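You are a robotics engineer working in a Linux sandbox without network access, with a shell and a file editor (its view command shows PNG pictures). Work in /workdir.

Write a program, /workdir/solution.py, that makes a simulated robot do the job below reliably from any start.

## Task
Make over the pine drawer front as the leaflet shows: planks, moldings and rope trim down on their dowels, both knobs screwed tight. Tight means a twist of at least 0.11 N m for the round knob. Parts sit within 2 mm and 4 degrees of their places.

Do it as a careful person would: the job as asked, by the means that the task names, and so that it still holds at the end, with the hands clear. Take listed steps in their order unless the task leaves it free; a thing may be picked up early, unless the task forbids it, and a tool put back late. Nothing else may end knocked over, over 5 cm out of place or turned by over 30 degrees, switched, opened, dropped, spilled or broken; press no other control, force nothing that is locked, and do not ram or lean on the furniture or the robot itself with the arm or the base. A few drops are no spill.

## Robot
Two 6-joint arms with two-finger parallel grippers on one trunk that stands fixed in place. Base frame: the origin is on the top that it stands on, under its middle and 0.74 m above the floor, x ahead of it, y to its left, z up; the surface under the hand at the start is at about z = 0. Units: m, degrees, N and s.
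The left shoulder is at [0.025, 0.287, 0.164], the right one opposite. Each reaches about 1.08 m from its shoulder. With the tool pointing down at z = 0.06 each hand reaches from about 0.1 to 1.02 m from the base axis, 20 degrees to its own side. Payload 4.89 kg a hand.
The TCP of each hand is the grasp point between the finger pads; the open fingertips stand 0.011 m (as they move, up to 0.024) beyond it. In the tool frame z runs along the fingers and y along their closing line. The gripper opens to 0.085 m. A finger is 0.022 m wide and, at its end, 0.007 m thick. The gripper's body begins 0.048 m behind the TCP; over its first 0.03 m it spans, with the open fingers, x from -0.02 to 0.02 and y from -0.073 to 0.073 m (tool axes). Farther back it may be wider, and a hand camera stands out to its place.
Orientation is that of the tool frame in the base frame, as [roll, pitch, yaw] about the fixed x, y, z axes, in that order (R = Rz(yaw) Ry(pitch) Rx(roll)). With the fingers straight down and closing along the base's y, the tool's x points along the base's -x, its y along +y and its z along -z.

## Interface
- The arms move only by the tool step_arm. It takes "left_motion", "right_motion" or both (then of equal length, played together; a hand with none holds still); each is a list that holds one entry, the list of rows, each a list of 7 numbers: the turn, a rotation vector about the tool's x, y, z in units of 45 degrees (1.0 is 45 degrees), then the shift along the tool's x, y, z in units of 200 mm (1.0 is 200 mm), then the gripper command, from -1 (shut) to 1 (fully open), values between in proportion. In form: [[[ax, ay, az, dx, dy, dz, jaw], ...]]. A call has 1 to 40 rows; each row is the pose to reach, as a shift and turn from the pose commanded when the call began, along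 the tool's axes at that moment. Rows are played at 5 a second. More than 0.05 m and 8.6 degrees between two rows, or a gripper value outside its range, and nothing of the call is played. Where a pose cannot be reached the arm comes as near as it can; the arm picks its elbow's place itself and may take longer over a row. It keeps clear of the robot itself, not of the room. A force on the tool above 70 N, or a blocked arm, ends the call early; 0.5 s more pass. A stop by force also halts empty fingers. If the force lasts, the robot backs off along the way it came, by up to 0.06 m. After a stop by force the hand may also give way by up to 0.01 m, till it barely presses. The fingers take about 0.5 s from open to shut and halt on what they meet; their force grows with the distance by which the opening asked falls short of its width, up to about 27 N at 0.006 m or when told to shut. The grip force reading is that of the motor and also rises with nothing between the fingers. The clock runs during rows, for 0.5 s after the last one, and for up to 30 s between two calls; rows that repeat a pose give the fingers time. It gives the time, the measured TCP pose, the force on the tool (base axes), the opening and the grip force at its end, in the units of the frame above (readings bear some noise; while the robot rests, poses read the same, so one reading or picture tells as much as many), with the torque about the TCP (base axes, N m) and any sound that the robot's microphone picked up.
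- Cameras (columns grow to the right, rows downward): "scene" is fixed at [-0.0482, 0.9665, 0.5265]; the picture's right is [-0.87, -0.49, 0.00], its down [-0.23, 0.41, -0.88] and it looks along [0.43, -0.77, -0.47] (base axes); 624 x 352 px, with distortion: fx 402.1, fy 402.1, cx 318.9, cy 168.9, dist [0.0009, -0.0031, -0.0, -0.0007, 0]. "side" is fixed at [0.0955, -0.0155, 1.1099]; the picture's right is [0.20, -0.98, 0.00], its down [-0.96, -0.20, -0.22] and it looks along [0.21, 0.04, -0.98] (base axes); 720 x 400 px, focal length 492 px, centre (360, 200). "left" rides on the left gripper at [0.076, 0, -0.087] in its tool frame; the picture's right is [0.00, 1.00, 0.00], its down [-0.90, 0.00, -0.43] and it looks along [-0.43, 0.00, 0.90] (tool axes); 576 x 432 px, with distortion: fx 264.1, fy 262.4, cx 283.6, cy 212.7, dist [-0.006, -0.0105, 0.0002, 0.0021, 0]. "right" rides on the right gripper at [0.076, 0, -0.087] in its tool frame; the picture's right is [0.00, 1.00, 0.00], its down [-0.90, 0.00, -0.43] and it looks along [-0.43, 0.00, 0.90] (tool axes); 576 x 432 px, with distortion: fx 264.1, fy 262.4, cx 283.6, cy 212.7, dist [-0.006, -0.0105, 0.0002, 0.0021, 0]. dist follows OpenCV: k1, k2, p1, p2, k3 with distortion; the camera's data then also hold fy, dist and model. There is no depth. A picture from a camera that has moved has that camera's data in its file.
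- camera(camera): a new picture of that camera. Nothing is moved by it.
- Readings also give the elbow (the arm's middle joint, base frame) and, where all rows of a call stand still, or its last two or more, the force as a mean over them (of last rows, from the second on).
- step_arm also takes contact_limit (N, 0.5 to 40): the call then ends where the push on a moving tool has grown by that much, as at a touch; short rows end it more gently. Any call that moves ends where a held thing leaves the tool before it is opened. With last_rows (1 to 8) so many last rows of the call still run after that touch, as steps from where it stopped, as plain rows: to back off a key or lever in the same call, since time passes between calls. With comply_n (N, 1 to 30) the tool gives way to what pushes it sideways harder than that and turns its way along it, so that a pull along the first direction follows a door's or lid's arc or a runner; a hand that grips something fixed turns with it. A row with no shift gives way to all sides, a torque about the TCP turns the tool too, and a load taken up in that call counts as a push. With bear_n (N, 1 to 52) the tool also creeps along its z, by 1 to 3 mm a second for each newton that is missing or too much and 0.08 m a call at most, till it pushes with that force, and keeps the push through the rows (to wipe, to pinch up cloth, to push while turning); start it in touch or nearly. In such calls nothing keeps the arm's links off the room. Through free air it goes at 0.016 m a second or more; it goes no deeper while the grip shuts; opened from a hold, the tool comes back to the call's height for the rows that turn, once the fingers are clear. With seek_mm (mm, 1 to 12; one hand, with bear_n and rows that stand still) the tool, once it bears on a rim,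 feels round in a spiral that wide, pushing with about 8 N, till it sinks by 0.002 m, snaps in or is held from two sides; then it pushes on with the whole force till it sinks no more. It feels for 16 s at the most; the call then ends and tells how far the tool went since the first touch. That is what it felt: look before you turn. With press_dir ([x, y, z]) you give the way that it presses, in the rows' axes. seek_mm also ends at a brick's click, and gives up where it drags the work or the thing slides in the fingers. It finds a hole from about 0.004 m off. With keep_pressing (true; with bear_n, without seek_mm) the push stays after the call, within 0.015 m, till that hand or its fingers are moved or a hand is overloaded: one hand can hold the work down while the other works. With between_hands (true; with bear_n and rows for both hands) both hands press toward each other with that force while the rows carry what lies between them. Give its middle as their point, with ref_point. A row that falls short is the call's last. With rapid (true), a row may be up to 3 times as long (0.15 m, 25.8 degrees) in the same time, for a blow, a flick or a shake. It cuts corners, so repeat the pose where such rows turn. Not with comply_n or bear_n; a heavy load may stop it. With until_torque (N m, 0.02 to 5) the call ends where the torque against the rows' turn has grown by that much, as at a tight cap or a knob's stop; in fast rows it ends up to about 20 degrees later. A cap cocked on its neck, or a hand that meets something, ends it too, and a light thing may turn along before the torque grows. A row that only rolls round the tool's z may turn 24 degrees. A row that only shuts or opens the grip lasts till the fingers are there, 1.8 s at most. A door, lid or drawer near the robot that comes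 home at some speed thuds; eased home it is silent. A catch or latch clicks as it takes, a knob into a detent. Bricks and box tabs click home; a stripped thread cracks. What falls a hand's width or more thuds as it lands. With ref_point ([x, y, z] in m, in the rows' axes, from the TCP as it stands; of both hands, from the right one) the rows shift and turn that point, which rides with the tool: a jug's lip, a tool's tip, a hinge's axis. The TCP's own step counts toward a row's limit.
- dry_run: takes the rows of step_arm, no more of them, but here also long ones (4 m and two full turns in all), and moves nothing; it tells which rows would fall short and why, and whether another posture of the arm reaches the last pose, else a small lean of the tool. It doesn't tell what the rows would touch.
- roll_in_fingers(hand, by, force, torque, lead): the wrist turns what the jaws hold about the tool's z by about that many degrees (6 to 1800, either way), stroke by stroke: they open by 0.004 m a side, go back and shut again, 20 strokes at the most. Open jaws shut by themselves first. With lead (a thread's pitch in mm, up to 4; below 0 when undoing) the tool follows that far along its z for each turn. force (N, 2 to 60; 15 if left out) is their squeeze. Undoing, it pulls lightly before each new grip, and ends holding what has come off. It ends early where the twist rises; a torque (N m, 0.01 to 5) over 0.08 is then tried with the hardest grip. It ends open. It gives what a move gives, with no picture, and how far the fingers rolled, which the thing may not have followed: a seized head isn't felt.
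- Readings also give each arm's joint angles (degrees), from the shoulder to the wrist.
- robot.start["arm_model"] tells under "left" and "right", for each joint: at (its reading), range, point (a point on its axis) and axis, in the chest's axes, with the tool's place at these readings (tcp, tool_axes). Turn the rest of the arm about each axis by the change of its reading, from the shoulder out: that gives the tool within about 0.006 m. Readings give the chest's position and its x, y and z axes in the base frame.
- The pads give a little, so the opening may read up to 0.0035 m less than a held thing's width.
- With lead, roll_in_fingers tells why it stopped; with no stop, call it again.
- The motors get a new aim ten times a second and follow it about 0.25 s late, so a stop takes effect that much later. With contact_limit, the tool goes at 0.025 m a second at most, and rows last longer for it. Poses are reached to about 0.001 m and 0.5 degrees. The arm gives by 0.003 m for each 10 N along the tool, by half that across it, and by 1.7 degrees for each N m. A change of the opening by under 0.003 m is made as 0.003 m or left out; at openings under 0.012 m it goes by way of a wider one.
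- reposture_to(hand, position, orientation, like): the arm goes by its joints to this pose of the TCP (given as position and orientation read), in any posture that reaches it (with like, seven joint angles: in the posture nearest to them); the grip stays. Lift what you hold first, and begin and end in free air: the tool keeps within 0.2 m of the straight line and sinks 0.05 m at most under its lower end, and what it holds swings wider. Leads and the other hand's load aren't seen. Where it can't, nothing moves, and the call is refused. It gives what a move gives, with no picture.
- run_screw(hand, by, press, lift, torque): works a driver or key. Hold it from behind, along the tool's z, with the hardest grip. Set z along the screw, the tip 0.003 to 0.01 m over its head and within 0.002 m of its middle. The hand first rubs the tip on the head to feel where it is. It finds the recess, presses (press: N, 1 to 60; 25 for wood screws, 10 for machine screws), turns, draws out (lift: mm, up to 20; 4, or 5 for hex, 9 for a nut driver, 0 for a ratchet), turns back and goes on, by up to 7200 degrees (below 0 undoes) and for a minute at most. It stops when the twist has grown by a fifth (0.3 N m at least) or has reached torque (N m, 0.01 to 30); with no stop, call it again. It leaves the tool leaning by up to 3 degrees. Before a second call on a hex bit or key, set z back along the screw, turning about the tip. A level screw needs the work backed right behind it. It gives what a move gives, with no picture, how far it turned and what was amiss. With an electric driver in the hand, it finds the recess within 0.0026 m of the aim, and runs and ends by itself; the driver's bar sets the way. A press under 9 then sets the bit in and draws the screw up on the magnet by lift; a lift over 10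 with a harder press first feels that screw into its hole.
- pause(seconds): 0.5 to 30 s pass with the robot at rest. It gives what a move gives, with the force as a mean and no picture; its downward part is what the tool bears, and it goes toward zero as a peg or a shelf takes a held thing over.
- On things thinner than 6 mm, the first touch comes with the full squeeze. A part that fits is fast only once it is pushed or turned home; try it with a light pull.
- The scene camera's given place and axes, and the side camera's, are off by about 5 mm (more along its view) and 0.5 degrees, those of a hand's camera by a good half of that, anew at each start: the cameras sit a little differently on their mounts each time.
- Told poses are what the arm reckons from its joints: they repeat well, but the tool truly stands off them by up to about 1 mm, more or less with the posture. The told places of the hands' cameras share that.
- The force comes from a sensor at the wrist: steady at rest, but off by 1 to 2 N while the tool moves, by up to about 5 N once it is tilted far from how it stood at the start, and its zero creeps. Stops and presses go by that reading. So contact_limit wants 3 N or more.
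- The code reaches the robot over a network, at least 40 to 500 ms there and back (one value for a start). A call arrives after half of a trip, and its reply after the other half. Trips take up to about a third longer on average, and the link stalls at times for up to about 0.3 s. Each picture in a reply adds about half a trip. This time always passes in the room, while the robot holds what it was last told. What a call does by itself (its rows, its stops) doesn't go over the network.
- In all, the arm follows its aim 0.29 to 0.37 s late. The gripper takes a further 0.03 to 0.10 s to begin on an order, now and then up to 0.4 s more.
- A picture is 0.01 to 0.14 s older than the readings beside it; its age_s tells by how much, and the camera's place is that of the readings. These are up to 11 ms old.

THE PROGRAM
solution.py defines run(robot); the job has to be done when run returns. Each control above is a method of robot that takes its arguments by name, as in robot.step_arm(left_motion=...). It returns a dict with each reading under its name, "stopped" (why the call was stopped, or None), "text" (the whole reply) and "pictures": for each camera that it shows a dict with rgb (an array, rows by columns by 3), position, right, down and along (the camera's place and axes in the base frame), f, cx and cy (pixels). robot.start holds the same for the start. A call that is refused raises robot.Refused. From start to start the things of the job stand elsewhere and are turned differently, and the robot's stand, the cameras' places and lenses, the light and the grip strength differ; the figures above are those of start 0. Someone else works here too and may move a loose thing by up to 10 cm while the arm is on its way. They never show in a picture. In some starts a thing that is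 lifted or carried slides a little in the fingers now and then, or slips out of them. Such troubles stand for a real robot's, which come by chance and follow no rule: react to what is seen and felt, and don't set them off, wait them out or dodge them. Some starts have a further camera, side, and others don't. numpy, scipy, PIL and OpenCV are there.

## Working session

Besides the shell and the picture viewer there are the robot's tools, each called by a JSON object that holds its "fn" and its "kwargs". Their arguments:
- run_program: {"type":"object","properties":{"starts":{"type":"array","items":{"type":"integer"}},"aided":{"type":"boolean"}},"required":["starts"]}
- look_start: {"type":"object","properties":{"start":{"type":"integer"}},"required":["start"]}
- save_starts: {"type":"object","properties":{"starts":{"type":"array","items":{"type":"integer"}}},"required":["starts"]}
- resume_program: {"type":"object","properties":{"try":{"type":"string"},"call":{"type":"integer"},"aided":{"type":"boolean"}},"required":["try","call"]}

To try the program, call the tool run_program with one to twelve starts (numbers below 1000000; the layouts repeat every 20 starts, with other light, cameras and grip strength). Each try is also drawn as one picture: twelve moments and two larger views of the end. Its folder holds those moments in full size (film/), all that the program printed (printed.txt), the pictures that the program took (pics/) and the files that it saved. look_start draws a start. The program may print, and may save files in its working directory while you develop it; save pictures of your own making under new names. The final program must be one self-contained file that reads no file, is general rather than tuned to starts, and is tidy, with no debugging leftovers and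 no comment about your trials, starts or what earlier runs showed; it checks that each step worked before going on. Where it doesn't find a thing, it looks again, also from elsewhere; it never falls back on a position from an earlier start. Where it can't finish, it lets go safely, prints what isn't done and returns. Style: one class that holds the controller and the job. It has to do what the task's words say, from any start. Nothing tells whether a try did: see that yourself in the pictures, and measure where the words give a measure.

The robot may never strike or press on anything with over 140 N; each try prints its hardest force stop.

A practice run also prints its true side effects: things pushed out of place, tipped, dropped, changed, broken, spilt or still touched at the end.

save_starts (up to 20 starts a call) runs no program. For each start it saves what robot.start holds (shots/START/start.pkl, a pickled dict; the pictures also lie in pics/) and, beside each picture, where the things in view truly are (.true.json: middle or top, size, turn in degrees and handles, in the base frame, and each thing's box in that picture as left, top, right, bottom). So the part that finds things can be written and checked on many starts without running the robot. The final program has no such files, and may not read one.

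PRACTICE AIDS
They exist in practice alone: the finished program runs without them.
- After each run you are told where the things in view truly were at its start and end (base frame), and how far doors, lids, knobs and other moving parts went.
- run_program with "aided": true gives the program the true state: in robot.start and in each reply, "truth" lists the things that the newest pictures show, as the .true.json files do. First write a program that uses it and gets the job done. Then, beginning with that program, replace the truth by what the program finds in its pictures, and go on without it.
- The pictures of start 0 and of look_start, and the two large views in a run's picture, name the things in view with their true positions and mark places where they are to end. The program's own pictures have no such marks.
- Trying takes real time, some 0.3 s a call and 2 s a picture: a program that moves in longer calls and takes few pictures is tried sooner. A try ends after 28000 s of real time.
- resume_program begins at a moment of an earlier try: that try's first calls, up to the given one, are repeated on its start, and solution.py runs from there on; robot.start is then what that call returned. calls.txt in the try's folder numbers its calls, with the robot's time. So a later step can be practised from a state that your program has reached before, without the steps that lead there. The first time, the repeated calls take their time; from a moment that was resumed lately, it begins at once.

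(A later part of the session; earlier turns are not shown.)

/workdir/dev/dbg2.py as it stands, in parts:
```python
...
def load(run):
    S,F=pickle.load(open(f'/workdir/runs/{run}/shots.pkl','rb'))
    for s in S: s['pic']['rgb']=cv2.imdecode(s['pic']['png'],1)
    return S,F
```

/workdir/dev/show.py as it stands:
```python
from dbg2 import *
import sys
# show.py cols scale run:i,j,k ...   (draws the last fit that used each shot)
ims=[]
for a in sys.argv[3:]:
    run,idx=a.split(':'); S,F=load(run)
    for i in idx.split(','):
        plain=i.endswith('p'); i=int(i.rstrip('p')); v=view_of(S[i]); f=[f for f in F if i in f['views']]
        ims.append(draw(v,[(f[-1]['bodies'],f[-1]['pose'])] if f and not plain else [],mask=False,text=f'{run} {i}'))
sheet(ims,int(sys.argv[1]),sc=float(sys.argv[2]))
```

{"fn": "run_program", "kwargs": {"starts": [1,3,4,6], "aided": true}}

```text
start 1: the program ran to its end; ended at 685 s after 373 calls; force stops 0; side effects: none; picture: runs/012_start1/film.png
truly, at the start (base frame, m): pine drawer front middle [0.297, 0.081, 0.028], turned -93.0 degrees; long molding middle [0.427, 0.074, 0.018], turned -93.0 degrees; long molding middle [0.481, 0.071, 0.018], turned 87.0 degrees; short molding middle [0.28, -0.138, 0.018], turned 177.0 degrees; short molding middle [0.277, -0.194, 0.018], turned -3.0 degrees; drilled plank middle [0.365, 0.373, 0.015], turned -3.0 degrees; dark plank middle [0.361, 0.306, 0.015], turned -3.0 degrees; dark plank middle [0.368, 0.44, 0.015], turned -3.0 degrees; rope trim middle [0.344, -0.267, 0.017], turned -3.0 degrees; round knob middle [0.415, -0.146, 0.026], turned -93.0 degrees; round knob middle [0.412, -0.208, 0.026], turned -93.0 degrees; drawer front leaflet middle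 [0.673, 0.071, 0.133], turned -90.0 degrees; drawer front work board middle [0.361, 0.077, 0.005], turned -93.0 degrees
truly, at the end (base frame, m): pine drawer front middle [0.297, 0.081, 0.028], turned -93.0 degrees; long molding middle [0.427, 0.074, 0.018], turned -93.0 degrees; long molding middle [0.481, 0.071, 0.018], turned 87.0 degrees; short molding middle [0.28, -0.138, 0.018], turned 177.0 degrees; short molding middle [0.277, -0.194, 0.018], turned -3.0 degrees; drilled plank middle [0.395, 0.151, 0.025], turned -93.0 degrees; dark plank middle [0.269, 0.082, 0.033], turned -93.0 degrees; dark plank middle [0.34, 0.078, 0.033], turned -93.0 degrees; rope trim middle [0.344, -0.267, 0.017], turned -3.0 degrees; round knob middle [0.415, -0.146, 0.026], turned -93.0 degrees; round knob middle [0.412, -0.208, 0.026], turned -93.0 degrees
dark plank: the dark plank does not go onto its pins
drilled plank: stopped in row 16 (left hand): the held thing left the tool; the commanded pose is now the measured one
drilled plank: no drilled plank is found
drilled plank: no drilled plank is found
drilled plank: no drilled plank is found
drilled plank: no drilled plank is found
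drilled plank: no drilled plank is found
drilled plank: no drilled plank is found
Not done: drilled plank, long molding, long molding, short molding, short molding, rope trim, knob, knob

start 3: the program ran to its end; ended at 1099 s after 426 calls; force stops 0; side effects: none; picture: runs/012_start3/film.png
truly, at the start (base frame, m): pine drawer front middle [0.31, 0.02, 0.028], turned -91.0 degrees; long molding middle [0.44, 0.018, 0.018], turned -91.0 degrees; long molding middle [0.507, -0.061, 0.018], turned 94.0 degrees; short molding middle [0.301, -0.2, 0.018], turned 179.0 degrees; short molding middle [0.3, -0.255, 0.018], turned -1.0 degrees; drilled plank middle [0.367, 0.314, 0.015], turned -1.0 degrees; dark plank middle [0.366, 0.247, 0.015], turned -1.0 degrees; dark plank middle [0.368, 0.381, 0.015], turned -1.0 degrees; rope trim middle [0.369, -0.326, 0.017], turned -1.0 degrees; round knob middle [0.436, -0.202, 0.026], turned -91.0 degrees; round knob middle [0.432, -0.28, 0.026], turned -20.0 degrees; drawer front leaflet middle [0.682, 0.01, 0.133], turned -90.0 degrees; drawer front work board middle [0.375, 0.019, 0.005], turned -91.0 degrees
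truly, at the end (base frame, m): pine drawer front middle [0.306, 0.019, 0.028], turned -91.0 degrees; long molding middle [0.379, 0.018, 0.036], turned 89.0 degrees; long molding middle [0.25, 0.02, 0.036], turned -91.0 degrees; short molding middle [0.311, -0.14, 0.036], turned -1.0 degrees; short molding middle [0.318, 0.178, 0.036], turned 179.0 degrees; drilled plank middle [0.314, 0.019, 0.033], turned -91.0 degrees; dark plank middle [0.349, 0.018, 0.033], turned -91.0 degrees; dark plank middle [0.279, 0.019, 0.033], turned -91.0 degrees; rope trim middle [0.231, 0.021, 0.035], turned 89.0 degrees; round knob middle [0.312, -0.066, 0.056], turned -60.0 degrees; round knob middle [0.316, 0.104, 0.056], turned -47.0 degrees
The drawer front is made over.

start 4: the program ran to its end; ended at 455 s after 250 calls; force stops 0; side effects: none; picture: runs/012_start4/film.png
truly, at the start (base frame, m): pine drawer front middle [0.325, 0.022, 0.028], turned -91.0 degrees; long molding middle [0.456, 0.021, 0.018], turned -91.0 degrees; long molding middle [0.509, 0.02, 0.018], turned 89.0 degrees; short molding middle [0.318, -0.198, 0.018], turned 179.0 degrees; short molding middle [0.317, -0.253, 0.018], turned -1.0 degrees; drilled plank middle [0.382, 0.317, 0.015], turned -1.0 degrees; dark plank middle [0.381, 0.25, 0.015], turned -1.0 degrees; dark plank middle [0.382, 0.384, 0.015], turned -1.0 degrees; rope trim middle [0.386, -0.324, 0.017], turned -1.0 degrees; round knob middle [0.453, -0.199, 0.026], turned -91.0 degrees; round knob middle [0.452, -0.261, 0.026], turned -91.0 degrees; drawer front leaflet middle [0.684, 0.039, 0.133], turned -90.0 degrees; drawer front work board middle [0.39, 0.021, 0.005], turned -91.0 degrees
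truly, at the end (base frame, m): pine drawer front middle [0.325, 0.022, 0.028], turned -91.0 degrees; long molding middle [0.456, 0.021, 0.018], turned -91.0 degrees; long molding middle [0.509, 0.02, 0.018], turned 89.0 degrees; short molding middle [0.318, -0.198, 0.018], turned 179.0 degrees; short molding middle [0.317, -0.253, 0.018], turned -1.0 degrees; drilled plank middle [0.382, 0.317, 0.015], turned -1.0 degrees; dark plank middle [0.369, 0.021, 0.033], turned -91.0 degrees; dark plank middle [0.368, 0.091, 0.045], turned -91.0 degrees; rope trim middle [0.386, -0.324, 0.017], turned -1.0 degrees; round knob middle [0.453, -0.199, 0.026], turned -91.0 degrees; round knob middle [0.452, -0.261, 0.026], turned -91.0 degrees
dark plank: stopped in row 16 (left hand): the held thing left the tool; the commanded pose is now the measured one
dark plank: no dark plank is found
dark plank: no dark plank is found
dark plank: no dark plank is found
dark plank: no dark plank is found
dark plank: no dark plank is found
dark plank: no dark plank is found
Not done: dark plank, drilled plank, long molding, long molding, short molding, short molding, rope trim, knob, knob

start 6: the program ran to its end; ended at 1018 s after 430 calls; force stops 0; side effects: none; picture: runs/012_start6/film.png
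truly, at the start (base frame, m): pine drawer front middle [0.292, 0.07, 0.028], turned -90.0 degrees; long molding middle [0.423, 0.069, 0.018], turned -90.0 degrees; long molding middle [0.476, 0.068, 0.018], turned 90.0 degrees; short molding middle [0.285, -0.15, 0.018], turned 180.0 degrees; short molding middle [0.285, -0.205, 0.018], turned 0.0 degrees; drilled plank middle [0.348, 0.365, 0.015], turned 0.0 degrees; dark plank middle [0.347, 0.298, 0.015], turned 0.0 degrees; dark plank middle [0.348, 0.432, 0.015], turned 0.0 degrees; rope trim middle [0.354, -0.276, 0.017], turned 0.0 degrees; round knob middle [0.42, -0.151, 0.026], turned -90.0 degrees; round knob middle [0.42, -0.213, 0.026], turned -90.0 degrees; drawer front leaflet middle [0.679, 0.047, 0.133], turned -89.0 degrees; drawer front work board middle [0.357, 0.069, 0.005], turned -90.0 degrees
truly, at the end (base frame, m): pine drawer front middle [0.29, 0.069, 0.028], turned -91.0 degrees; long molding middle [0.234, 0.07, 0.036], turned -91.0 degrees; long molding middle [0.362, 0.068, 0.036], turned 89.0 degrees; short molding middle [0.299, 0.228, 0.036], turned 179.0 degrees; short molding middle [0.296, -0.091, 0.036], turned -1.0 degrees; drilled plank middle [0.298, 0.069, 0.033], turned -90.0 degrees; dark plank middle [0.263, 0.069, 0.033], turned -91.0 degrees; dark plank middle [0.333, 0.068, 0.033], turned -91.0 degrees; rope trim middle [0.214, 0.069, 0.035], turned 89.0 degrees; round knob middle [0.299, 0.154, 0.056], turned -153.0 degrees; round knob middle [0.297, -0.016, 0.056], turned -125.0 degrees
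The drawer front is made over.
```

View /workdir/runs/012_start3/film.png

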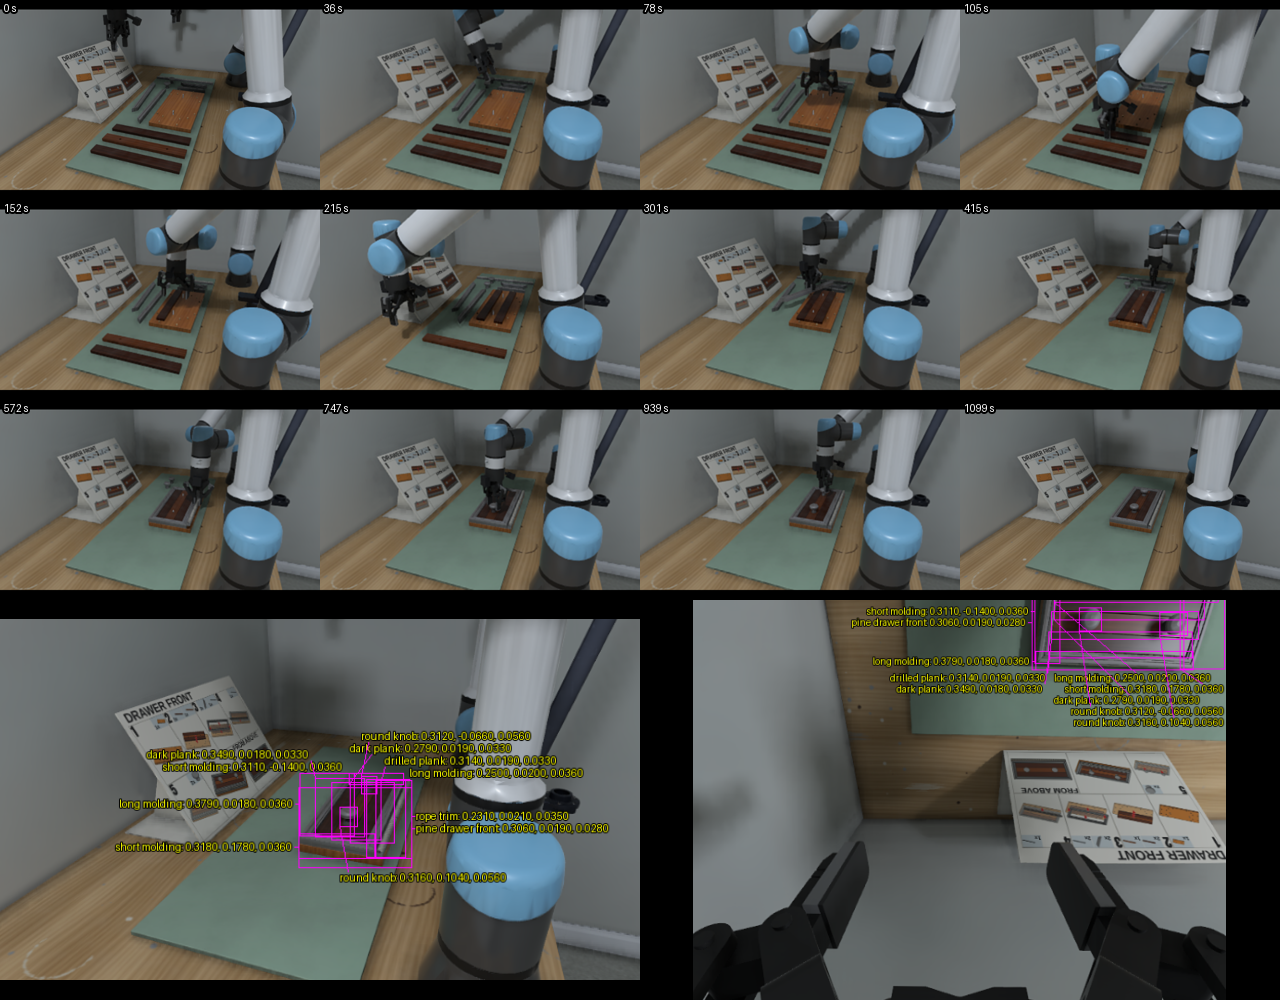

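```bash
cd /workdir/runs; ls 012_start3; sed -n '/=== fill rope/,$p' 012_start3/log.txt | cut -c1-230
```

```text
calls.txt
film
film.png
log.txt
pics
printed.txt
shots.pkl
solution.py
[529] === fill rope trim call 285 shot 61
[529] > find rope trim
[536]   mark rope trim 2.18
[536]   fit [61, 62] chg [-1.06, -0.55, 0.0, 0.0, 0.0, 0.41] doubt [0.13, 0.06, 0.0] share 0.96 ends 1.00 pins 0 bias 0.41
[536]   inspected ('rope trim', [369.07, -325.48, 9.0, 0.0, 0.0, 178.87], True)
[536] > pick rope trim 
[541]   touch above end 0.5 free [369.1, -325.4, 37.6, -0.1, 0.0, -1.4] off [0.03, 0.08] [-0.7, 0.7, 0.9] 0.0255
[548] > check_unmoved rope trim
[548]   fit [63] chg [0.0, 0.34, 0.0, 0.0, 0.0, 0.15] doubt [0.0, 0.03, 0.0] share 0.92 ends 0.00 pins 0 bias 0.13
[554] > set_bar rope trim
[554] > check_level
[554]   fit [64] chg [0.0, -0.15, -0.33, 0.0, 0.35, 0.11] doubt [0.0, 0.04, 1.83] share 1.00 ends 0.00 pins 0 bias 0.26
[559]   fit [65] chg [0.34, 0.67, 0.0, 0.0, 0.0, -0.1] doubt [0.07, 0.11, 0.0] share 0.83 ends 0.00 pins 0 bias -2.29
[572]   touch above end 15.0 stopped [235.4, 22.2, 67.8, -0.3, -0.1, 88.9] off [0.14, 0.43] [-0.9, 0.7, 1.0] 0.0135
[572] > let_go
[575] > press_home rope trim
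[581]   touch above end 6.7 stopped [234.5, -38.0, 66.5, 0.3, 0.1, 88.9] off [0.23, -0.13] [-0.4, 1.2, 1.7] 0.0
[586]   touch above end 6.5 stopped [235.9, 82.4, 66.3, 0.1, 0.0, 89.3] off [-0.36, 0.29] [-1.1, 1.0, 2.2] 0.0
[590]   fit [66] chg [-0.4, -0.54, 0.0, 0.0, 0.0, 0.0] doubt [0.11, 0.15, 0.0] share 0.85 ends 0.00 pins 1 bias -2.52
[590] === fill knob call 321 shot 67
[590] > find knob
[596]   fit [67, 68] chg [-0.26, 0.39, 0.0, 0.0, 0.0, 0.0] doubt [0.07, 0.06, 0.0] share 0.99 ends 0.98 pins 0 bias -0.29
[596]   inspected ('knob', [431.74, -279.61, 9.0, 0.0, 0.0, 0.0], True)
[596] > pick knob 
[602]   touch above end 0.2 free [431.7, -279.6, 52.1, 0.0, 0.1, 59.8] off [-0.04, 0.01] [-0.9, 0.9, 0.8] 0.0483
[608] > check_unmoved knob
[608]   fit [69] chg [0.32, 0.27, 0.0, 0.0, 0.0, 0.0] doubt [0.06, 0.07, 0.0] share 0.99 ends 0.98 pins 0 bias -0.41
[614] > set_knob knob
[624]   touch above end 9.2 stopped [318.3, 80.3, 82.0, 0.1, -0.1, 50.7] off [-0.08, -0.01] [-0.5, 1.3, 1.3] 0.0357
[632]   touch above end 7.9 stopped [318.6, 105.2, 87.9, -0.0, -0.1, 50.7] off [-0.19, -0.11] [-1.5, 1.3, 0.9] 0.0357
[632] > screw_tight  
[632]   roll 347 None 720.0 [0.318, 0.1046, 0.0854] 0.0537 []
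[693]   roll 353 None 720.0 [0.3178, 0.1045, 0.0813] 0.0525 []
[754]   roll 359 None 720.0 [0.3174, 0.1045, 0.0805] 0.0525 []
[817]   roll 365 the twist at the wrist rose to the torque asked for 7.0 [0.3187, 0.1057, 0.0822] 0.0537 []
[832] > press_home knob
[839]   touch above end 6.6 stopped [319.9, 106.3, 97.4, 0.0, 0.0, 89.0] off [0.18, 0.17] [0.0, 0.8, 1.3] 0.0
[842]   fit [71] chg [1.61, -2.74, 0.0, 0.0, 0.0, 0.54] doubt [0.11, 0.1, 0.0] share 0.96 ends 0.00 pins 1 bias -2.24
[842] === fill knob call 372 shot 72
[842] > find knob
[848]   fit [72, 73] chg [0.01, 0.3, 0.0, 0.0, 0.0, 0.0] doubt [0.06, 0.06, 0.0] share 1.00 ends 1.00 pins 0 bias -0.25
[848]   inspected ('knob', [436.01, -201.7, 9.0, 0.0, 0.0, 0.0], True)
[848] > pick knob 
[853]   touch above end -0.4 free [436.6, -201.4, 51.5, -0.1, 0.1, -14.7] off [0.59, 0.3] [-0.5, 1.5, -0.1] 0.0483
[860] > check_unmoved knob
[860]   fit [74] chg [0.78, -0.37, 0.0, 0.0, 0.0, 0.0] doubt [0.08, 0.06, 0.0] share 0.93 ends 0.81 pins 0 bias -0.32
[866] > set_knob knob
[875]   touch above end 8.6 stopped [315.2, -90.2, 82.1, -0.2, 0.0, 36.6] off [0.1, 0.06] [-0.7, 1.4, -0.5] 0.0357
[886]   touch above end 8.1 stopped [315.3, -65.2, 88.2, 0.2, 0.1, 36.5] off [0.03, 0.06] [-0.3, 0.4, 0.6] 0.0357
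[886] > screw_tight  
[886]   roll 400 None 720.0 [0.3147, -0.0652, 0.0864] 0.0537 []
[946]   roll 406 None 720.0 [0.3133, -0.0654, 0.0803] 0.0525 []
[1007]   roll 412 None 720.0 [0.3133, -0.066, 0.0808] 0.0537 []
[1070]   roll 418 the twist at the wrist rose to the torque asked for 12.0 [0.3147, -0.0653, 0.0823] 0.0537 []
[1084] > press_home knob
[1092]   touch above end 6.8 stopped [314.8, -65.3, 97.6, 0.1, 0.1, 89.7] off [-0.15, 0.04] [-0.3, 0.6, 0.1] 0.0
[1095]   fit [76] chg [0.15, -1.23, 0.0, 0.0, 0.0, -0.82] doubt [0.4, 0.41, 0.0] share 1.00 ends 0.00 pins 0 bias -0.72
```

```bash
cd /workdir/runs; grep -n -A42 '=== fill dark' 012_start4/log.txt | sed -n '1,90p' | cut -c1-200; cat 012_start4/calls.txt | sed -n '60,80p' | cut -c1-200
```

```text
1:[0] === fill dark plank call 0 shot 0
2-[0] > survey
3-[29] > calibrate 
4-[34]   fit [8] chg [0.32, 0.99, 4.07, -0.16, -0.0, 0.81] doubt [0.26, 0.08, 0.34] share 1.00 ends 1.00 pins 0 bias 0.01
5-[34]   fit [8] chg [-0.31, -0.9, 3.79, -0.01, 0.03, 0.83] doubt [0.09, 0.05, 0.13] share 1.00 ends 1.00 pins 13 bias -0.12
6-[37]   fit [9] chg [-0.19, 1.81, 1.61, -0.22, -0.19, 0.85] doubt [0.21, 0.15, 0.82] share 1.00 ends 0.00 pins 0 bias -0.14
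7-[37]   fit [9] chg [-0.05, -1.76, 1.8, -0.07, 0.19, 0.85] doubt [0.06, 0.05, 0.15] share 1.00 ends 0.00 pins 7 bias -0.24
8-[41]   fit [10] chg [-6.56, -2.03, 1.81, 0.18, -0.2, 0.9] doubt [0.13, 0.19, 0.98] share 1.00 ends 0.00 pins 0 bias -0.07
9-[41]   fit [10] chg [6.56, 2.09, 1.76, -0.16, 0.15, 0.88] doubt [0.04, 0.06, 0.16] share 1.00 ends 0.00 pins 9 bias -0.06
10-[49]   fit [11] chg [4.1, -4.08, 1.8, -0.24, 0.08, 0.85] doubt [0.14, 0.2, 0.99] share 1.00 ends 0.00 pins 0 bias -0.04
11-[49]   fit [11] chg [-4.11, 4.32, 1.28, -0.03, 0.05, 0.87] doubt [0.04, 0.07, 0.17] share 1.00 ends 0.00 pins 8 bias -0.27
12-[53]   fit [12] chg [-0.29, 2.5, 1.48, -0.01, -0.17, 0.83] doubt [0.19, 0.15, 0.8] share 1.00 ends 0.00 pins 0 bias -0.01
13-[53]   fit [12] chg [0.13, -2.5, 0.94, 0.11, 0.18, 0.82] doubt [0.06, 0.05, 0.15] share 1.00 ends 0.00 pins 7 bias -0.30
14-[53]   mount [-0.95, 4.14, 3.82, 0.01, -0.08, -0.22] [325.16, 22.66, 9.0, 0.0, 0.0, 269.37] 0.9962825278810409
15-[63]   fit [13] chg [0.66, 2.09, 8.39, -0.02, -0.09, 0.05] doubt [0.1, 0.05, 0.13] share 1.00 ends 1.00 pins 11 bias -0.13
16-[63]   fit [13] chg [-0.79, -2.04, 8.64, -0.05, -0.0, 0.01] doubt [0.26, 0.08, 0.31] share 1.00 ends 1.00 pins 0 bias 0.01
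17-[65]   fit [14] chg [0.52, -1.75, 8.36, -0.06, -0.04, 0.05] doubt [0.06, 0.05, 0.14] share 1.00 ends 0.00 pins 7 bias -0.19
18-[65]   fit [14] chg [-0.65, 1.77, 8.22, -0.11, 0.03, 0.06] doubt [0.23, 0.17, 0.79] share 1.00 ends 0.00 pins 0 bias -0.16
19-[69]   fit [15] chg [2.35, 0.1, 8.69, -0.02, -0.02, 0.02] doubt [0.04, 0.06, 0.15] share 1.00 ends 0.00 pins 9 bias -0.06
20-[69]   fit [15] chg [-2.34, -0.14, 8.64, 0.09, -0.01, 0.01] doubt [0.13, 0.21, 0.92] share 1.00 ends 0.00 pins 0 bias -0.14
21-[77]   fit [16] chg [-1.11, 0.13, 8.77, -0.17, -0.01, 0.02] doubt [0.05, 0.08, 0.24] share 1.00 ends 0.00 pins 6 bias -0.03
22-[77]   fit [16] chg [1.1, 0.06, 8.59, -0.09, 0.02, -0.01] doubt [0.15, 0.22, 0.93] share 1.00 ends 0.00 pins 0 bias -0.15
23-[81]   fit [17] chg [0.58, -1.68, 8.89, 0.0, -0.12, 0.01] doubt [0.05, 0.05, 0.2] share 1.00 ends 0.00 pins 6 bias -0.13
24-[81]   fit [17] chg [-0.64, 1.67, 8.89, 0.01, 0.09, 0.02] doubt [0.2, 0.15, 0.75] share 1.00 ends 0.00 pins 0 bias -0.13
25-[81]   mount [-0.16, -2.06, 8.47, 0.01, 0.06, 0.06] [325.22, 22.07, 9.0, 0.0, 0.0, 269.36] 0.99609375
26-[84]   fit [18] chg [0.06, 0.17, -0.21, -0.11, 0.03, 0.08] doubt [0.07, 0.04, 0.09] share 1.00 ends 1.00 pins 14 bias -0.20
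27-[84]   fit [18] chg [-0.18, -0.09, -0.03, 0.05, -0.07, 0.08] doubt [0.21, 0.08, 0.27] share 1.00 ends 1.00 pins 0 bias -0.05
28-[84]   mark drilled plank 0.16
29-[84]   mark drilled plank 0.30
30-[84]   mark drilled plank 4.74
31-[84]   mark rope trim 0.31
32-[84]   mark rope trim 0.22
33-[84]   mark rope trim 1.54
34-[84]   stock drilled plank [382.0, 250.0, 9.0, 0.0, 0.0, 0.0] 0.2
35-[84]   stock drilled plank [382.0, 384.0, 9.0, 0.0, 0.0, 0.0] 0.3
36-[84]   stock drilled plank [382.0, 316.0, 9.0, 0.0, 0.0, 0.0] 4.7
37-[84]   stock rope trim [456.0, 20.0, 9.0, 0.0, 0.0, 89.23] 0.3
38-[84]   stock rope trim [510.0, 20.0, 9.0, 0.0, 0.0, 89.23] 0.2
39-[84]   stock rope trim [388.0, -324.0, 9.0, 0.0, 0.0, 0.0] 1.5
40-[84]   stock short molding [316.0, -252.0, 9.0, 0.0, 0.0, 0.0] 0.0
41-[84]   stock short molding [312.0, -196.0, 9.0, 0.0, 0.0, 177.17] 0.0
42-[84]   stock knob [452.0, -262.0, 9.0, 0.0, 0.0, 0.0] 0.0
43-[84]   stock knob [454.0, -200.0, 9.0, 0.0, 0.0, 0.0] 0.0
--
62:[146] === fill dark plank call 79 shot 25
63-[146] > find dark plank
64-[153]   mark drilled plank 0.17
65-[153]   fit [25, 26] chg [0.48, -0.39, 0.0, 0.0, 0.0, -0.79] doubt [0.06, 0.04, 0.0] share 1.00 ends 1.00 pins 0 bias 0.79
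66-[153]   inspected ('dark plank', [382.48, 383.61, 9.0, 0.0, 0.0, -0.79], True)
67-[153] > pick dark plank 
68-[158]   touch above end -0.5 free [382.5, 383.9, 35.5, -0.3, -0.1, -0.7] off [0.02, 0.29] [0.0, -0.1, 0.3] 0.0464
69-[164] > check_unmoved dark plank
70-[164]   fit [27] chg [0.0, 0.0, 0.0, 0.0, 0.0, 0.16] doubt [0.0, 0.03, 0.0] share 1.00 ends 0.00 pins 0 bias 0.67
71-[170] > set_bar dark plank
72-[170] > check_level
73-[170]   fit [28] chg [0.0, -0.16, -0.91, 0.0, -0.07, 0.06] doubt [0.0, 0.03, 1.31] share 1.00 ends 0.00 pins 0 bias 0.27
74-[173]   !! set_bar stopped in row 16 (left hand): the held thing left the tool; the commanded pose is now the measured one
75-[173] > recover
76-[173] > let_go
77:[178] === fill dark plank call 99 shot 29
78-[178] > survey
79-[209]   fit [29, 30, 31, 32, 33, 34, 35, 36, 37, 38] chg [0.08, 1.38, 0.0, 0.0, 0.0, -0.46] doubt [0.05, 0.04, 0.0] share 1.00 ends 1.00 pins 52 bias -0.04
80-[209]   mark drilled plank 4.74
81-[209]   mark rope trim 0.21
82-[209]   mark rope trim 0.22
83-[209]   mark rope trim 1.29
84-[209]   stock drilled plank [382.0, 316.0, 9.0, 0.0, 0.0, 0.0] 4.7
85-[209]   stock rope trim [456.0, 20.0, 9.0, 0.0, 0.0, 89.23] 0.2
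86-[209]   stock rope trim [510.0, 20.0, 9.0, 0.0, 0.0, 89.23] 0.2
87-[209]   stock rope trim [390.0, -324.0, 9.0, 0.0, 0.0, 0.0] 1.3
88-[209]   stock short molding [318.0, -252.0, 9.0, 0.0, 0.0, 0.0] 0.0
89-[209]   stock short molding [320.0, -198.0, 9.0, 0.0, 0.0, 0.0] 0.0
90-[209]   stock knob [452.0, -262.0, 9.0, 0.0, 0.0, 0.0] 0.0
91-[209]   stock knob [452.0, -198.0, 9.0, 0.0, 0.0, 0.0] 0.0
92-[209] > find dark plank
93-[225]   mark drilled plank 7.84
94-[225]   fit [39, 40] chg [-0.19, 0.49, 0.0, 0.0, 0.0, -0.78] doubt [0.06, 0.04, 0.0] share 1.00 ends 1.00 pins 0 bias 0.53
95-[225]   inspected ('drilled plank', [381.81, 316.49, 9.0, 0.0, 0.0, -0.78], True)
96-[225]   !! find no dark plank is found
97-[225] > recover
98:[227] === fill dark plank call 126 shot 41
99-[227] > survey
100-[252]   fit [41, 42, 43, 44, 45, 46, 47, 48] chg [-0.07, 1.51, 0.0, 0.0, 0.0, -0.43] doubt [0.05, 0.04, 0.0] share 1.00 ends 1.00 pins 38 bias -0.07
101-[252]   mark drilled plank 4.71
102-[252]   mark rope trim 0.31
103-[252]   mark rope trim 0.19
104-[252]   mark rope trim 0.96
105-[252]   stock drilled plank [382.0, 316.0, 9.0, 0.0, 0.0, 0.0] 4.7
106-[252]   stock rope trim [456.0, 20.0, 9.0, 0.0, 0.0, 89.23] 0.3
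107-[252]   stock rope trim [510.0, 20.0, 9.0, 0.0, 0.0, 89.23] 0.2
60 114.8 s step_arm
61 115.0 s camera
62 116.6 s step_arm
63 117.6 s step_arm
64 118.7 s step_arm
65 120.1 s step_arm
66 121.4 s step_arm
67 122.8 s step_arm
68 124.2 s step_arm
69 127.3 s step_arm
70 128.8 s step_arm
71 130.0 s step_arm
72 132.2 s step_arm
73 133.7 s step_arm
74 136.4 s step_arm
75 139.1 s step_arm
76 141.8 s step_arm
77 143.0 s step_arm
78 145.6 s step_arm
79 145.7 s camera
80 149.6 s step_arm
```

```bash
cd /workdir/runs; sed -n '/> find dark/,$p' 012_start1/log.txt | sed -n '1,125p' | cut -c1-200
```

```text
[87] > find dark plank
[97]   mark drilled plank 0.28
[97]   fit [19, 20] chg [0.17, 0.9, 0.0, 0.0, 0.0, -1.1] doubt [0.06, 0.04, 0.0] share 1.00 ends 1.00 pins 0 bias 0.82
[97]   inspected ('dark plank', [367.79, 439.1, 9.0, 0.0, 0.0, 176.86], True)
[97] > pick dark plank 
[102]   touch above end -0.0 free [368.0, 439.2, 36.0, -0.1, -0.1, -3.4] off [0.21, 0.1] [-0.7, 1.9, 0.1] 0.0463
[109] > check_unmoved dark plank
[109]   fit [21] chg [0.0, -0.13, 0.0, 0.0, 0.0, 0.05] doubt [0.0, 0.03, 0.0] share 1.00 ends 0.00 pins 0 bias 0.72
[115] > set_bar dark plank
[115] > check_level
[115]   fit [22] chg [0.0, -0.07, -0.85, 0.0, -0.41, 0.22] doubt [0.0, 0.03, 1.37] share 1.00 ends 0.00 pins 0 bias 0.28
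[119]   fit [23] chg [-0.21, 0.34, 0.0, 0.0, 0.0, 0.03] doubt [0.04, 0.07, 0.0] share 1.00 ends 0.00 pins 7 bias -0.06
[128]   touch above end 2.3 stopped [339.4, 78.4, 54.8, -0.1, 0.3, -93.1] off [0.27, -0.09] [-0.1, 0.4, 0.8] 0.0341
[128] > let_go
[131] > press_home dark plank
[138]   touch above end 7.1 stopped [345.6, 193.4, 62.9, 0.0, 0.0, -93.1] off [0.42, 0.01] [0.5, 0.4, 1.9] 0.0
[143]   touch above end 7.2 stopped [334.2, -36.3, 63.0, 0.0, 0.0, -92.6] off [1.11, -0.01] [0.4, 0.4, 0.7] 0.0
[147]   fit [24] chg [0.04, -0.01, 0.0, 0.0, 0.0, 0.03] doubt [0.04, 0.05, 0.0] share 1.00 ends 0.00 pins 11 bias -0.06
[147] === fill dark plank call 76 shot 25
[147] > find dark plank
[154]   mark drilled plank 0.28
[154]   fit [25, 26] chg [-0.73, -1.66, 0.0, 0.0, 0.0, -1.06] doubt [0.06, 0.04, 0.0] share 1.00 ends 1.00 pins 0 bias 0.75
[154]   inspected ('dark plank', [360.78, 305.63, 9.0, 0.0, 0.0, 176.91], True)
[154] > pick dark plank 
[159]   touch above end -0.1 free [361.5, 305.4, 35.9, -0.2, 0.1, -3.1] off [0.72, -0.23] [0.5, 0.3, 0.7] 0.0463
[166] > check_unmoved dark plank
[166]   fit [27] chg [0.0, -0.2, 0.0, 0.0, 0.0, 0.02] doubt [0.0, 0.03, 0.0] share 1.00 ends 0.00 pins 0 bias 0.72
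[172] > set_bar dark plank
[172] > check_level
[172]   fit [28] chg [0.0, -0.12, -0.84, 0.0, 0.3, 0.02] doubt [0.0, 0.03, 1.35] share 1.00 ends 0.00 pins 0 bias 0.26
[176]   fit [29] chg [0.01, 0.2, 0.0, 0.0, 0.0, -0.07] doubt [0.04, 0.07, 0.0] share 1.00 ends 0.00 pins 6 bias -0.03
[188]   touch above end 8.1 stopped [268.6, 82.6, 60.0, 0.1, -0.3, -93.1] off [-0.21, 0.65] [-0.4, 0.4, -0.7] 0.0341
[199]   touch above end 10.1 stopped [268.7, 80.1, 62.0, -0.1, 0.3, -93.3] off [-0.02, -0.15] [-0.2, 2.1, 0.9] 0.0341
[209]   touch above end 8.4 stopped [268.8, 82.9, 60.3, 0.1, -0.4, -92.8] off [-0.1, -0.74] [-0.1, -1.8, 1.2] 0.0341
[220]   touch above end 7.8 stopped [270.0, 81.7, 59.7, -0.1, 0.0, -93.3] off [-0.11, -0.18] [0.8, 1.0, -0.2] 0.0341
[230]   touch above end 8.7 stopped [267.2, 82.1, 60.6, 0.1, -0.6, -93.1] off [-0.31, 0.09] [1.9, 0.8, 0.5] 0.0341
[237]   touch above end 9.0 stopped [269.0, 78.1, 60.9, -0.1, -0.4, -93.1] off [0.37, -0.45] [0.2, 1.1, 1.0] 0.0341
[243]   touch above end 9.7 stopped [268.8, 85.8, 61.6, -0.1, -0.1, -93.1] off [-0.19, 0.46] [0.0, 0.5, 0.7] 0.0341
[243]   !! set_bar the dark plank does not go onto its pins
[243] > recover
[243] > lay_aside
[252]   touch above end 11.5 stopped [361.0, 305.8, 39.4, 0.1, -0.1, -2.8] off [-0.06, 0.18] [-1.2, 0.8, 1.7] 0.0341
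[252] > let_go
[256] === fill dark plank call 143 shot 30
[256] > survey
[287]   fit [30, 31, 32, 33, 34, 35, 36, 37, 38, 39] chg [-0.56, 0.2, 0.0, 0.0, 0.0, 0.39] doubt [0.05, 0.06, 0.0] share 0.92 ends 0.98 pins 42 bias -0.01
[287]   mark drilled plank 0.18
[287]   mark drilled plank 4.41
[287]   mark rope trim 0.26
[287]   mark rope trim 0.43
[287]   mark rope trim 2.07
[287]   stock drilled plank [360.0, 306.0, 9.0, 0.0, 0.0, 176.27] 0.2
[287]   stock drilled plank [364.0, 372.0, 9.0, 0.0, 0.0, 176.27] 4.4
[287]   stock rope trim [426.0, 74.0, 9.0, 0.0, 0.0, 87.69] 0.3
[287]   stock rope trim [480.0, 70.0, 9.0, 0.0, 0.0, 87.69] 0.4
[287]   stock rope trim [346.0, -266.0, 9.0, 0.0, 0.0, 176.92] 2.1
[287]   stock short molding [284.0, -138.0, 9.0, 0.0, 0.0, 0.0] 0.0
[287]   stock short molding [280.0, -194.0, 9.0, 0.0, 0.0, 177.17] 0.0
[287]   stock knob [416.0, -146.0, 9.0, 0.0, 0.0, 0.0] 0.0
[287]   stock knob [412.0, -208.0, 9.0, 0.0, 0.0, 0.0] 0.0
[287] > find dark plank
[303]   mark drilled plank 0.20
[303]   fit [40, 41] chg [0.07, 0.07, 0.0, 0.0, 0.0, 0.89] doubt [0.06, 0.04, 0.0] share 1.00 ends 1.00 pins 0 bias 0.63
[303]   inspected ('dark plank', [359.93, 305.93, 9.0, 0.0, 0.0, 177.16], True)
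[303] > pick dark plank 
[308]   touch above end 0.2 free [360.4, 306.3, 36.2, 0.0, -0.1, -2.9] off [0.47, 0.37] [0.6, 0.8, 0.8] 0.0461
[315] > check_unmoved dark plank
[315]   fit [42] chg [0.0, -0.04, 0.0, 0.0, 0.0, -0.0] doubt [0.0, 0.03, 0.0] share 1.00 ends 0.00 pins 0 bias 0.67
[321] > set_bar dark plank
[321] > check_level
[321]   fit [43] chg [0.0, -0.14, -0.82, 0.0, -0.23, -0.03] doubt [0.0, 0.03, 1.35] share 1.00 ends 0.00 pins 0 bias 0.27
[325]   fit [44] chg [-0.52, -0.44, 0.0, 0.0, 0.0, -0.3] doubt [0.04, 0.07, 0.0] share 1.00 ends 0.00 pins 6 bias 0.11
[338]   touch above end 2.1 stopped [268.6, 82.1, 54.3, 0.1, -0.2, -93.0] off [0.04, -0.38] [0.3, 0.3, 1.6] 0.0341
[338] > let_go
[341] > press_home dark plank
[348]   touch above end 6.9 stopped [274.7, 197.2, 62.7, -0.1, 0.0, -93.0] off [0.03, -0.18] [0.8, 1.0, 1.7] 0.0
[353]   touch above end 7.1 stopped [263.0, -32.7, 62.9, 0.0, 0.0, -93.0] off [0.55, -0.4] [0.2, 0.5, 1.2] 0.0
[357]   fit [45] chg [0.36, 0.08, 0.0, 0.0, 0.0, 0.03] doubt [0.04, 0.05, 0.0] share 1.00 ends 0.00 pins 8 bias 0.02
[357] === fill drilled plank call 201 shot 46
[357] > find drilled plank
[364]   mark drilled plank 7.75
[364]   fit [46, 47] chg [-0.24, -0.37, 0.0, 0.0, 0.0, 0.65] doubt [0.07, 0.04, 0.0] share 1.00 ends 1.00 pins 0 bias 0.42
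[364]   inspected ('drilled plank', [364.26, 372.35, 9.0, 0.0, 0.0, 176.92], True)
[364] > pick drilled plank 
[369]   touch above end 0.2 free [364.3, 372.1, 37.2, -0.1, 0.1, -3.1] off [0.04, -0.25] [0.6, -0.1, 1.4] 0.0461
[370] > check_unmoved drilled plank
[370]   fit [48] chg [0.0, 0.01, 0.0, 0.0, 0.0, 0.02] doubt [0.0, 0.03, 0.0] share 1.00 ends 0.00 pins 0 bias 0.33
[376] > set_bar drilled plank
[376] > check_level
[376]   fit [49] chg [0.0, -0.17, -0.48, 0.0, 0.09, 0.04] doubt [0.0, 0.03, 1.37] share 1.00 ends 0.00 pins 0 bias 0.16
[380]   !! set_bar stopped in row 16 (left hand): the held thing left the tool; the commanded pose is now the measured one
[380] > recover
[380] > let_go
[384] === fill drilled plank call 217 shot 50
[384] > survey
[411]   fit [50, 51, 52, 53, 54, 55, 56, 57] chg [-0.35, 0.02, 0.0, 0.0, 0.0, -1.18] doubt [0.05, 0.06, 0.0] share 0.87 ends 0.99 pins 25 bias 0.01
[411]   mark drilled plank 1.24
[411]   mark rope trim 0.31
[411]   mark rope trim 0.30
[411]   mark rope trim 1.24
[411]   stock drilled plank [394.0, 150.0, 9.0, 0.0, 0.0, 88.14] 1.2
[411]   stock rope trim [426.0, 76.0, 9.0, 0.0, 0.0, 87.69] 0.3
[411]   stock rope trim [480.0, 70.0, 9.0, 0.0, 0.0, 87.69] 0.3
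[411]   stock rope trim [344.0, -268.0, 9.0, 0.0, 0.0, 176.92] 1.2
[411]   stock short molding [282.0, -138.0, 9.0, 0.0, 0.0, 177.17] 0.0
[411]   stock short molding [278.0, -192.0, 9.0, 0.0, 0.0, 177.17] 0.0
[411]   stock knob [416.0, -146.0, 9.0, 0.0, 0.0, 0.0] 0.0
[411]   stock knob [412.0, -208.0, 9.0, 0.0, 0.0, 0.0] 0.0
[411] > find drilled plank
[424]   mark drilled plank 0.65
[424]   fit [58, 59] chg [1.29, -1.15, 0.0, 0.0, 0.0, -0.84] doubt [0.14, 0.05, 0.0] share 0.77 ends 0.40 pins 0 bias -0.69
[424]   inspected ('dark plank', [395.19, 151.25, 9.0, 0.0, 0.0, 87.3], True)
[424]   !! find no drilled plank is found
[424] > recover
[426] === fill drilled plank call 239 shot 60
[426] > survey
[463]   fit [60, 61, 62, 63, 64, 65, 66, 67, 68, 69] chg [-0.37, 0.12, 0.0, 0.0, 0.0, -1.09] doubt [0.05, 0.07, 0.0] share 0.96 ends 0.98 pins 35 bias -0.05
[463]   mark drilled plank 0.17
[463]   mark rope trim 0.26
[463]   mark rope trim 0.34
[463]   mark rope trim 1.46
[463]   stock drilled plank [394.0, 150.0, 9.0, 0.0, 0.0, 86.44] 0.2
[463]   stock rope trim [480.0, 70.0, 9.0, 0.0, 0.0, 87.69] 0.3
[463]   stock rope trim [426.0, 74.0, 9.0, 0.0, 0.0, 87.69] 0.3
[463]   stock rope trim [348.0, -268.0, 9.0, 0.0, 0.0, 176.92] 1.5
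```

```bash
cd /workdir/dev; python3 show.py 2 0.7 012_start1:58p,59p,55p 012_start4:35p; python3 - <<'E'
from dbg2 import *
S,F=load('012_start1')
for t in S[58]['truth']: print(t)
E
```

```text
{'name': 'pine drawer front', 'centre': [0.297, 0.081, 0.028], 'size': [0.34, 0.166, 0.038], 'yaw': -93.0, 'tilt': 0, 'foot_top_z': [0.009, 0.047]}
{'name': 'long molding', 'centre': [0.427, 0.074, 0.018], 'size': [0.339, 0.022, 0.017], 'yaw': -93.0, 'tilt': 0, 'foot_top_z': [0.009, 0.026]}
{'name': 'long molding', 'centre': [0.481, 0.071, 0.018], 'size': [0.339, 0.022, 0.017], 'yaw': 87.0, 'tilt': 0, 'foot_top_z': [0.009, 0.026]}
{'name': 'short molding', 'centre': [0.28, -0.138, 0.018], 'size': [0.149, 0.022, 0.017], 'yaw': 177.0, 'tilt': 0, 'foot_top_z': [0.009, 0.026]}
{'name': 'short molding', 'centre': [0.277, -0.194, 0.018], 'size': [0.149, 0.022, 0.017], 'yaw': -3.0, 'tilt': 0, 'foot_top_z': [0.009, 0.026]}
{'name': 'drilled plank', 'centre': [0.395, 0.151, 0.025], 'size': [0.295, 0.034, 0.012], 'yaw': -93.0, 'tilt': 41, 'foot_top_z': [0.009, 0.04]}
{'name': 'dark plank', 'centre': [0.269, 0.082, 0.033], 'size': [0.295, 0.034, 0.012], 'yaw': -93.0, 'tilt': 0, 'foot_top_z': [0.027, 0.039]}
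{'name': 'dark plank', 'centre': [0.34, 0.078, 0.033], 'size': [0.295, 0.034, 0.012], 'yaw': -93.0, 'tilt': 0, 'foot_top_z': [0.027, 0.039]}
{'name': 'rope trim', 'centre': [0.344, -0.267, 0.017], 'size': [0.34, 0.014, 0.016], 'yaw': -3.0, 'tilt': 0, 'foot_top_z': [0.009, 0.025]}
{'name': 'round knob', 'centre': [0.415, -0.146, 0.026], 'size': [0.036, 0.036, 0.035], 'yaw': -93.0, 'tilt': 0, 'foot_top_z': [0.009, 0.044]}
{'name': 'round knob', 'centre': [0.412, -0.208, 0.026], 'size': [0.036, 0.036, 0.035], 'yaw': -93.0, 'tilt': 0, 'foot_top_z': [0.009, 0.044]}
{'name': 'drawer front work board', 'centre': [0.362, 0.077, 0.005], 'size': [0.9, 0.35, 0.009], 'yaw': -93.0, 'tilt': 0, 'foot_top_z': [0.0, 0.009]}
{'name': 'drawer front leaflet', 'centre': [0.673, 0.071, 0.133], 'size': [0.42, 0.193, 0.265], 'yaw': -90.0, 'tilt': 0, 'foot_top_z': [0.0, 0.265]}
```

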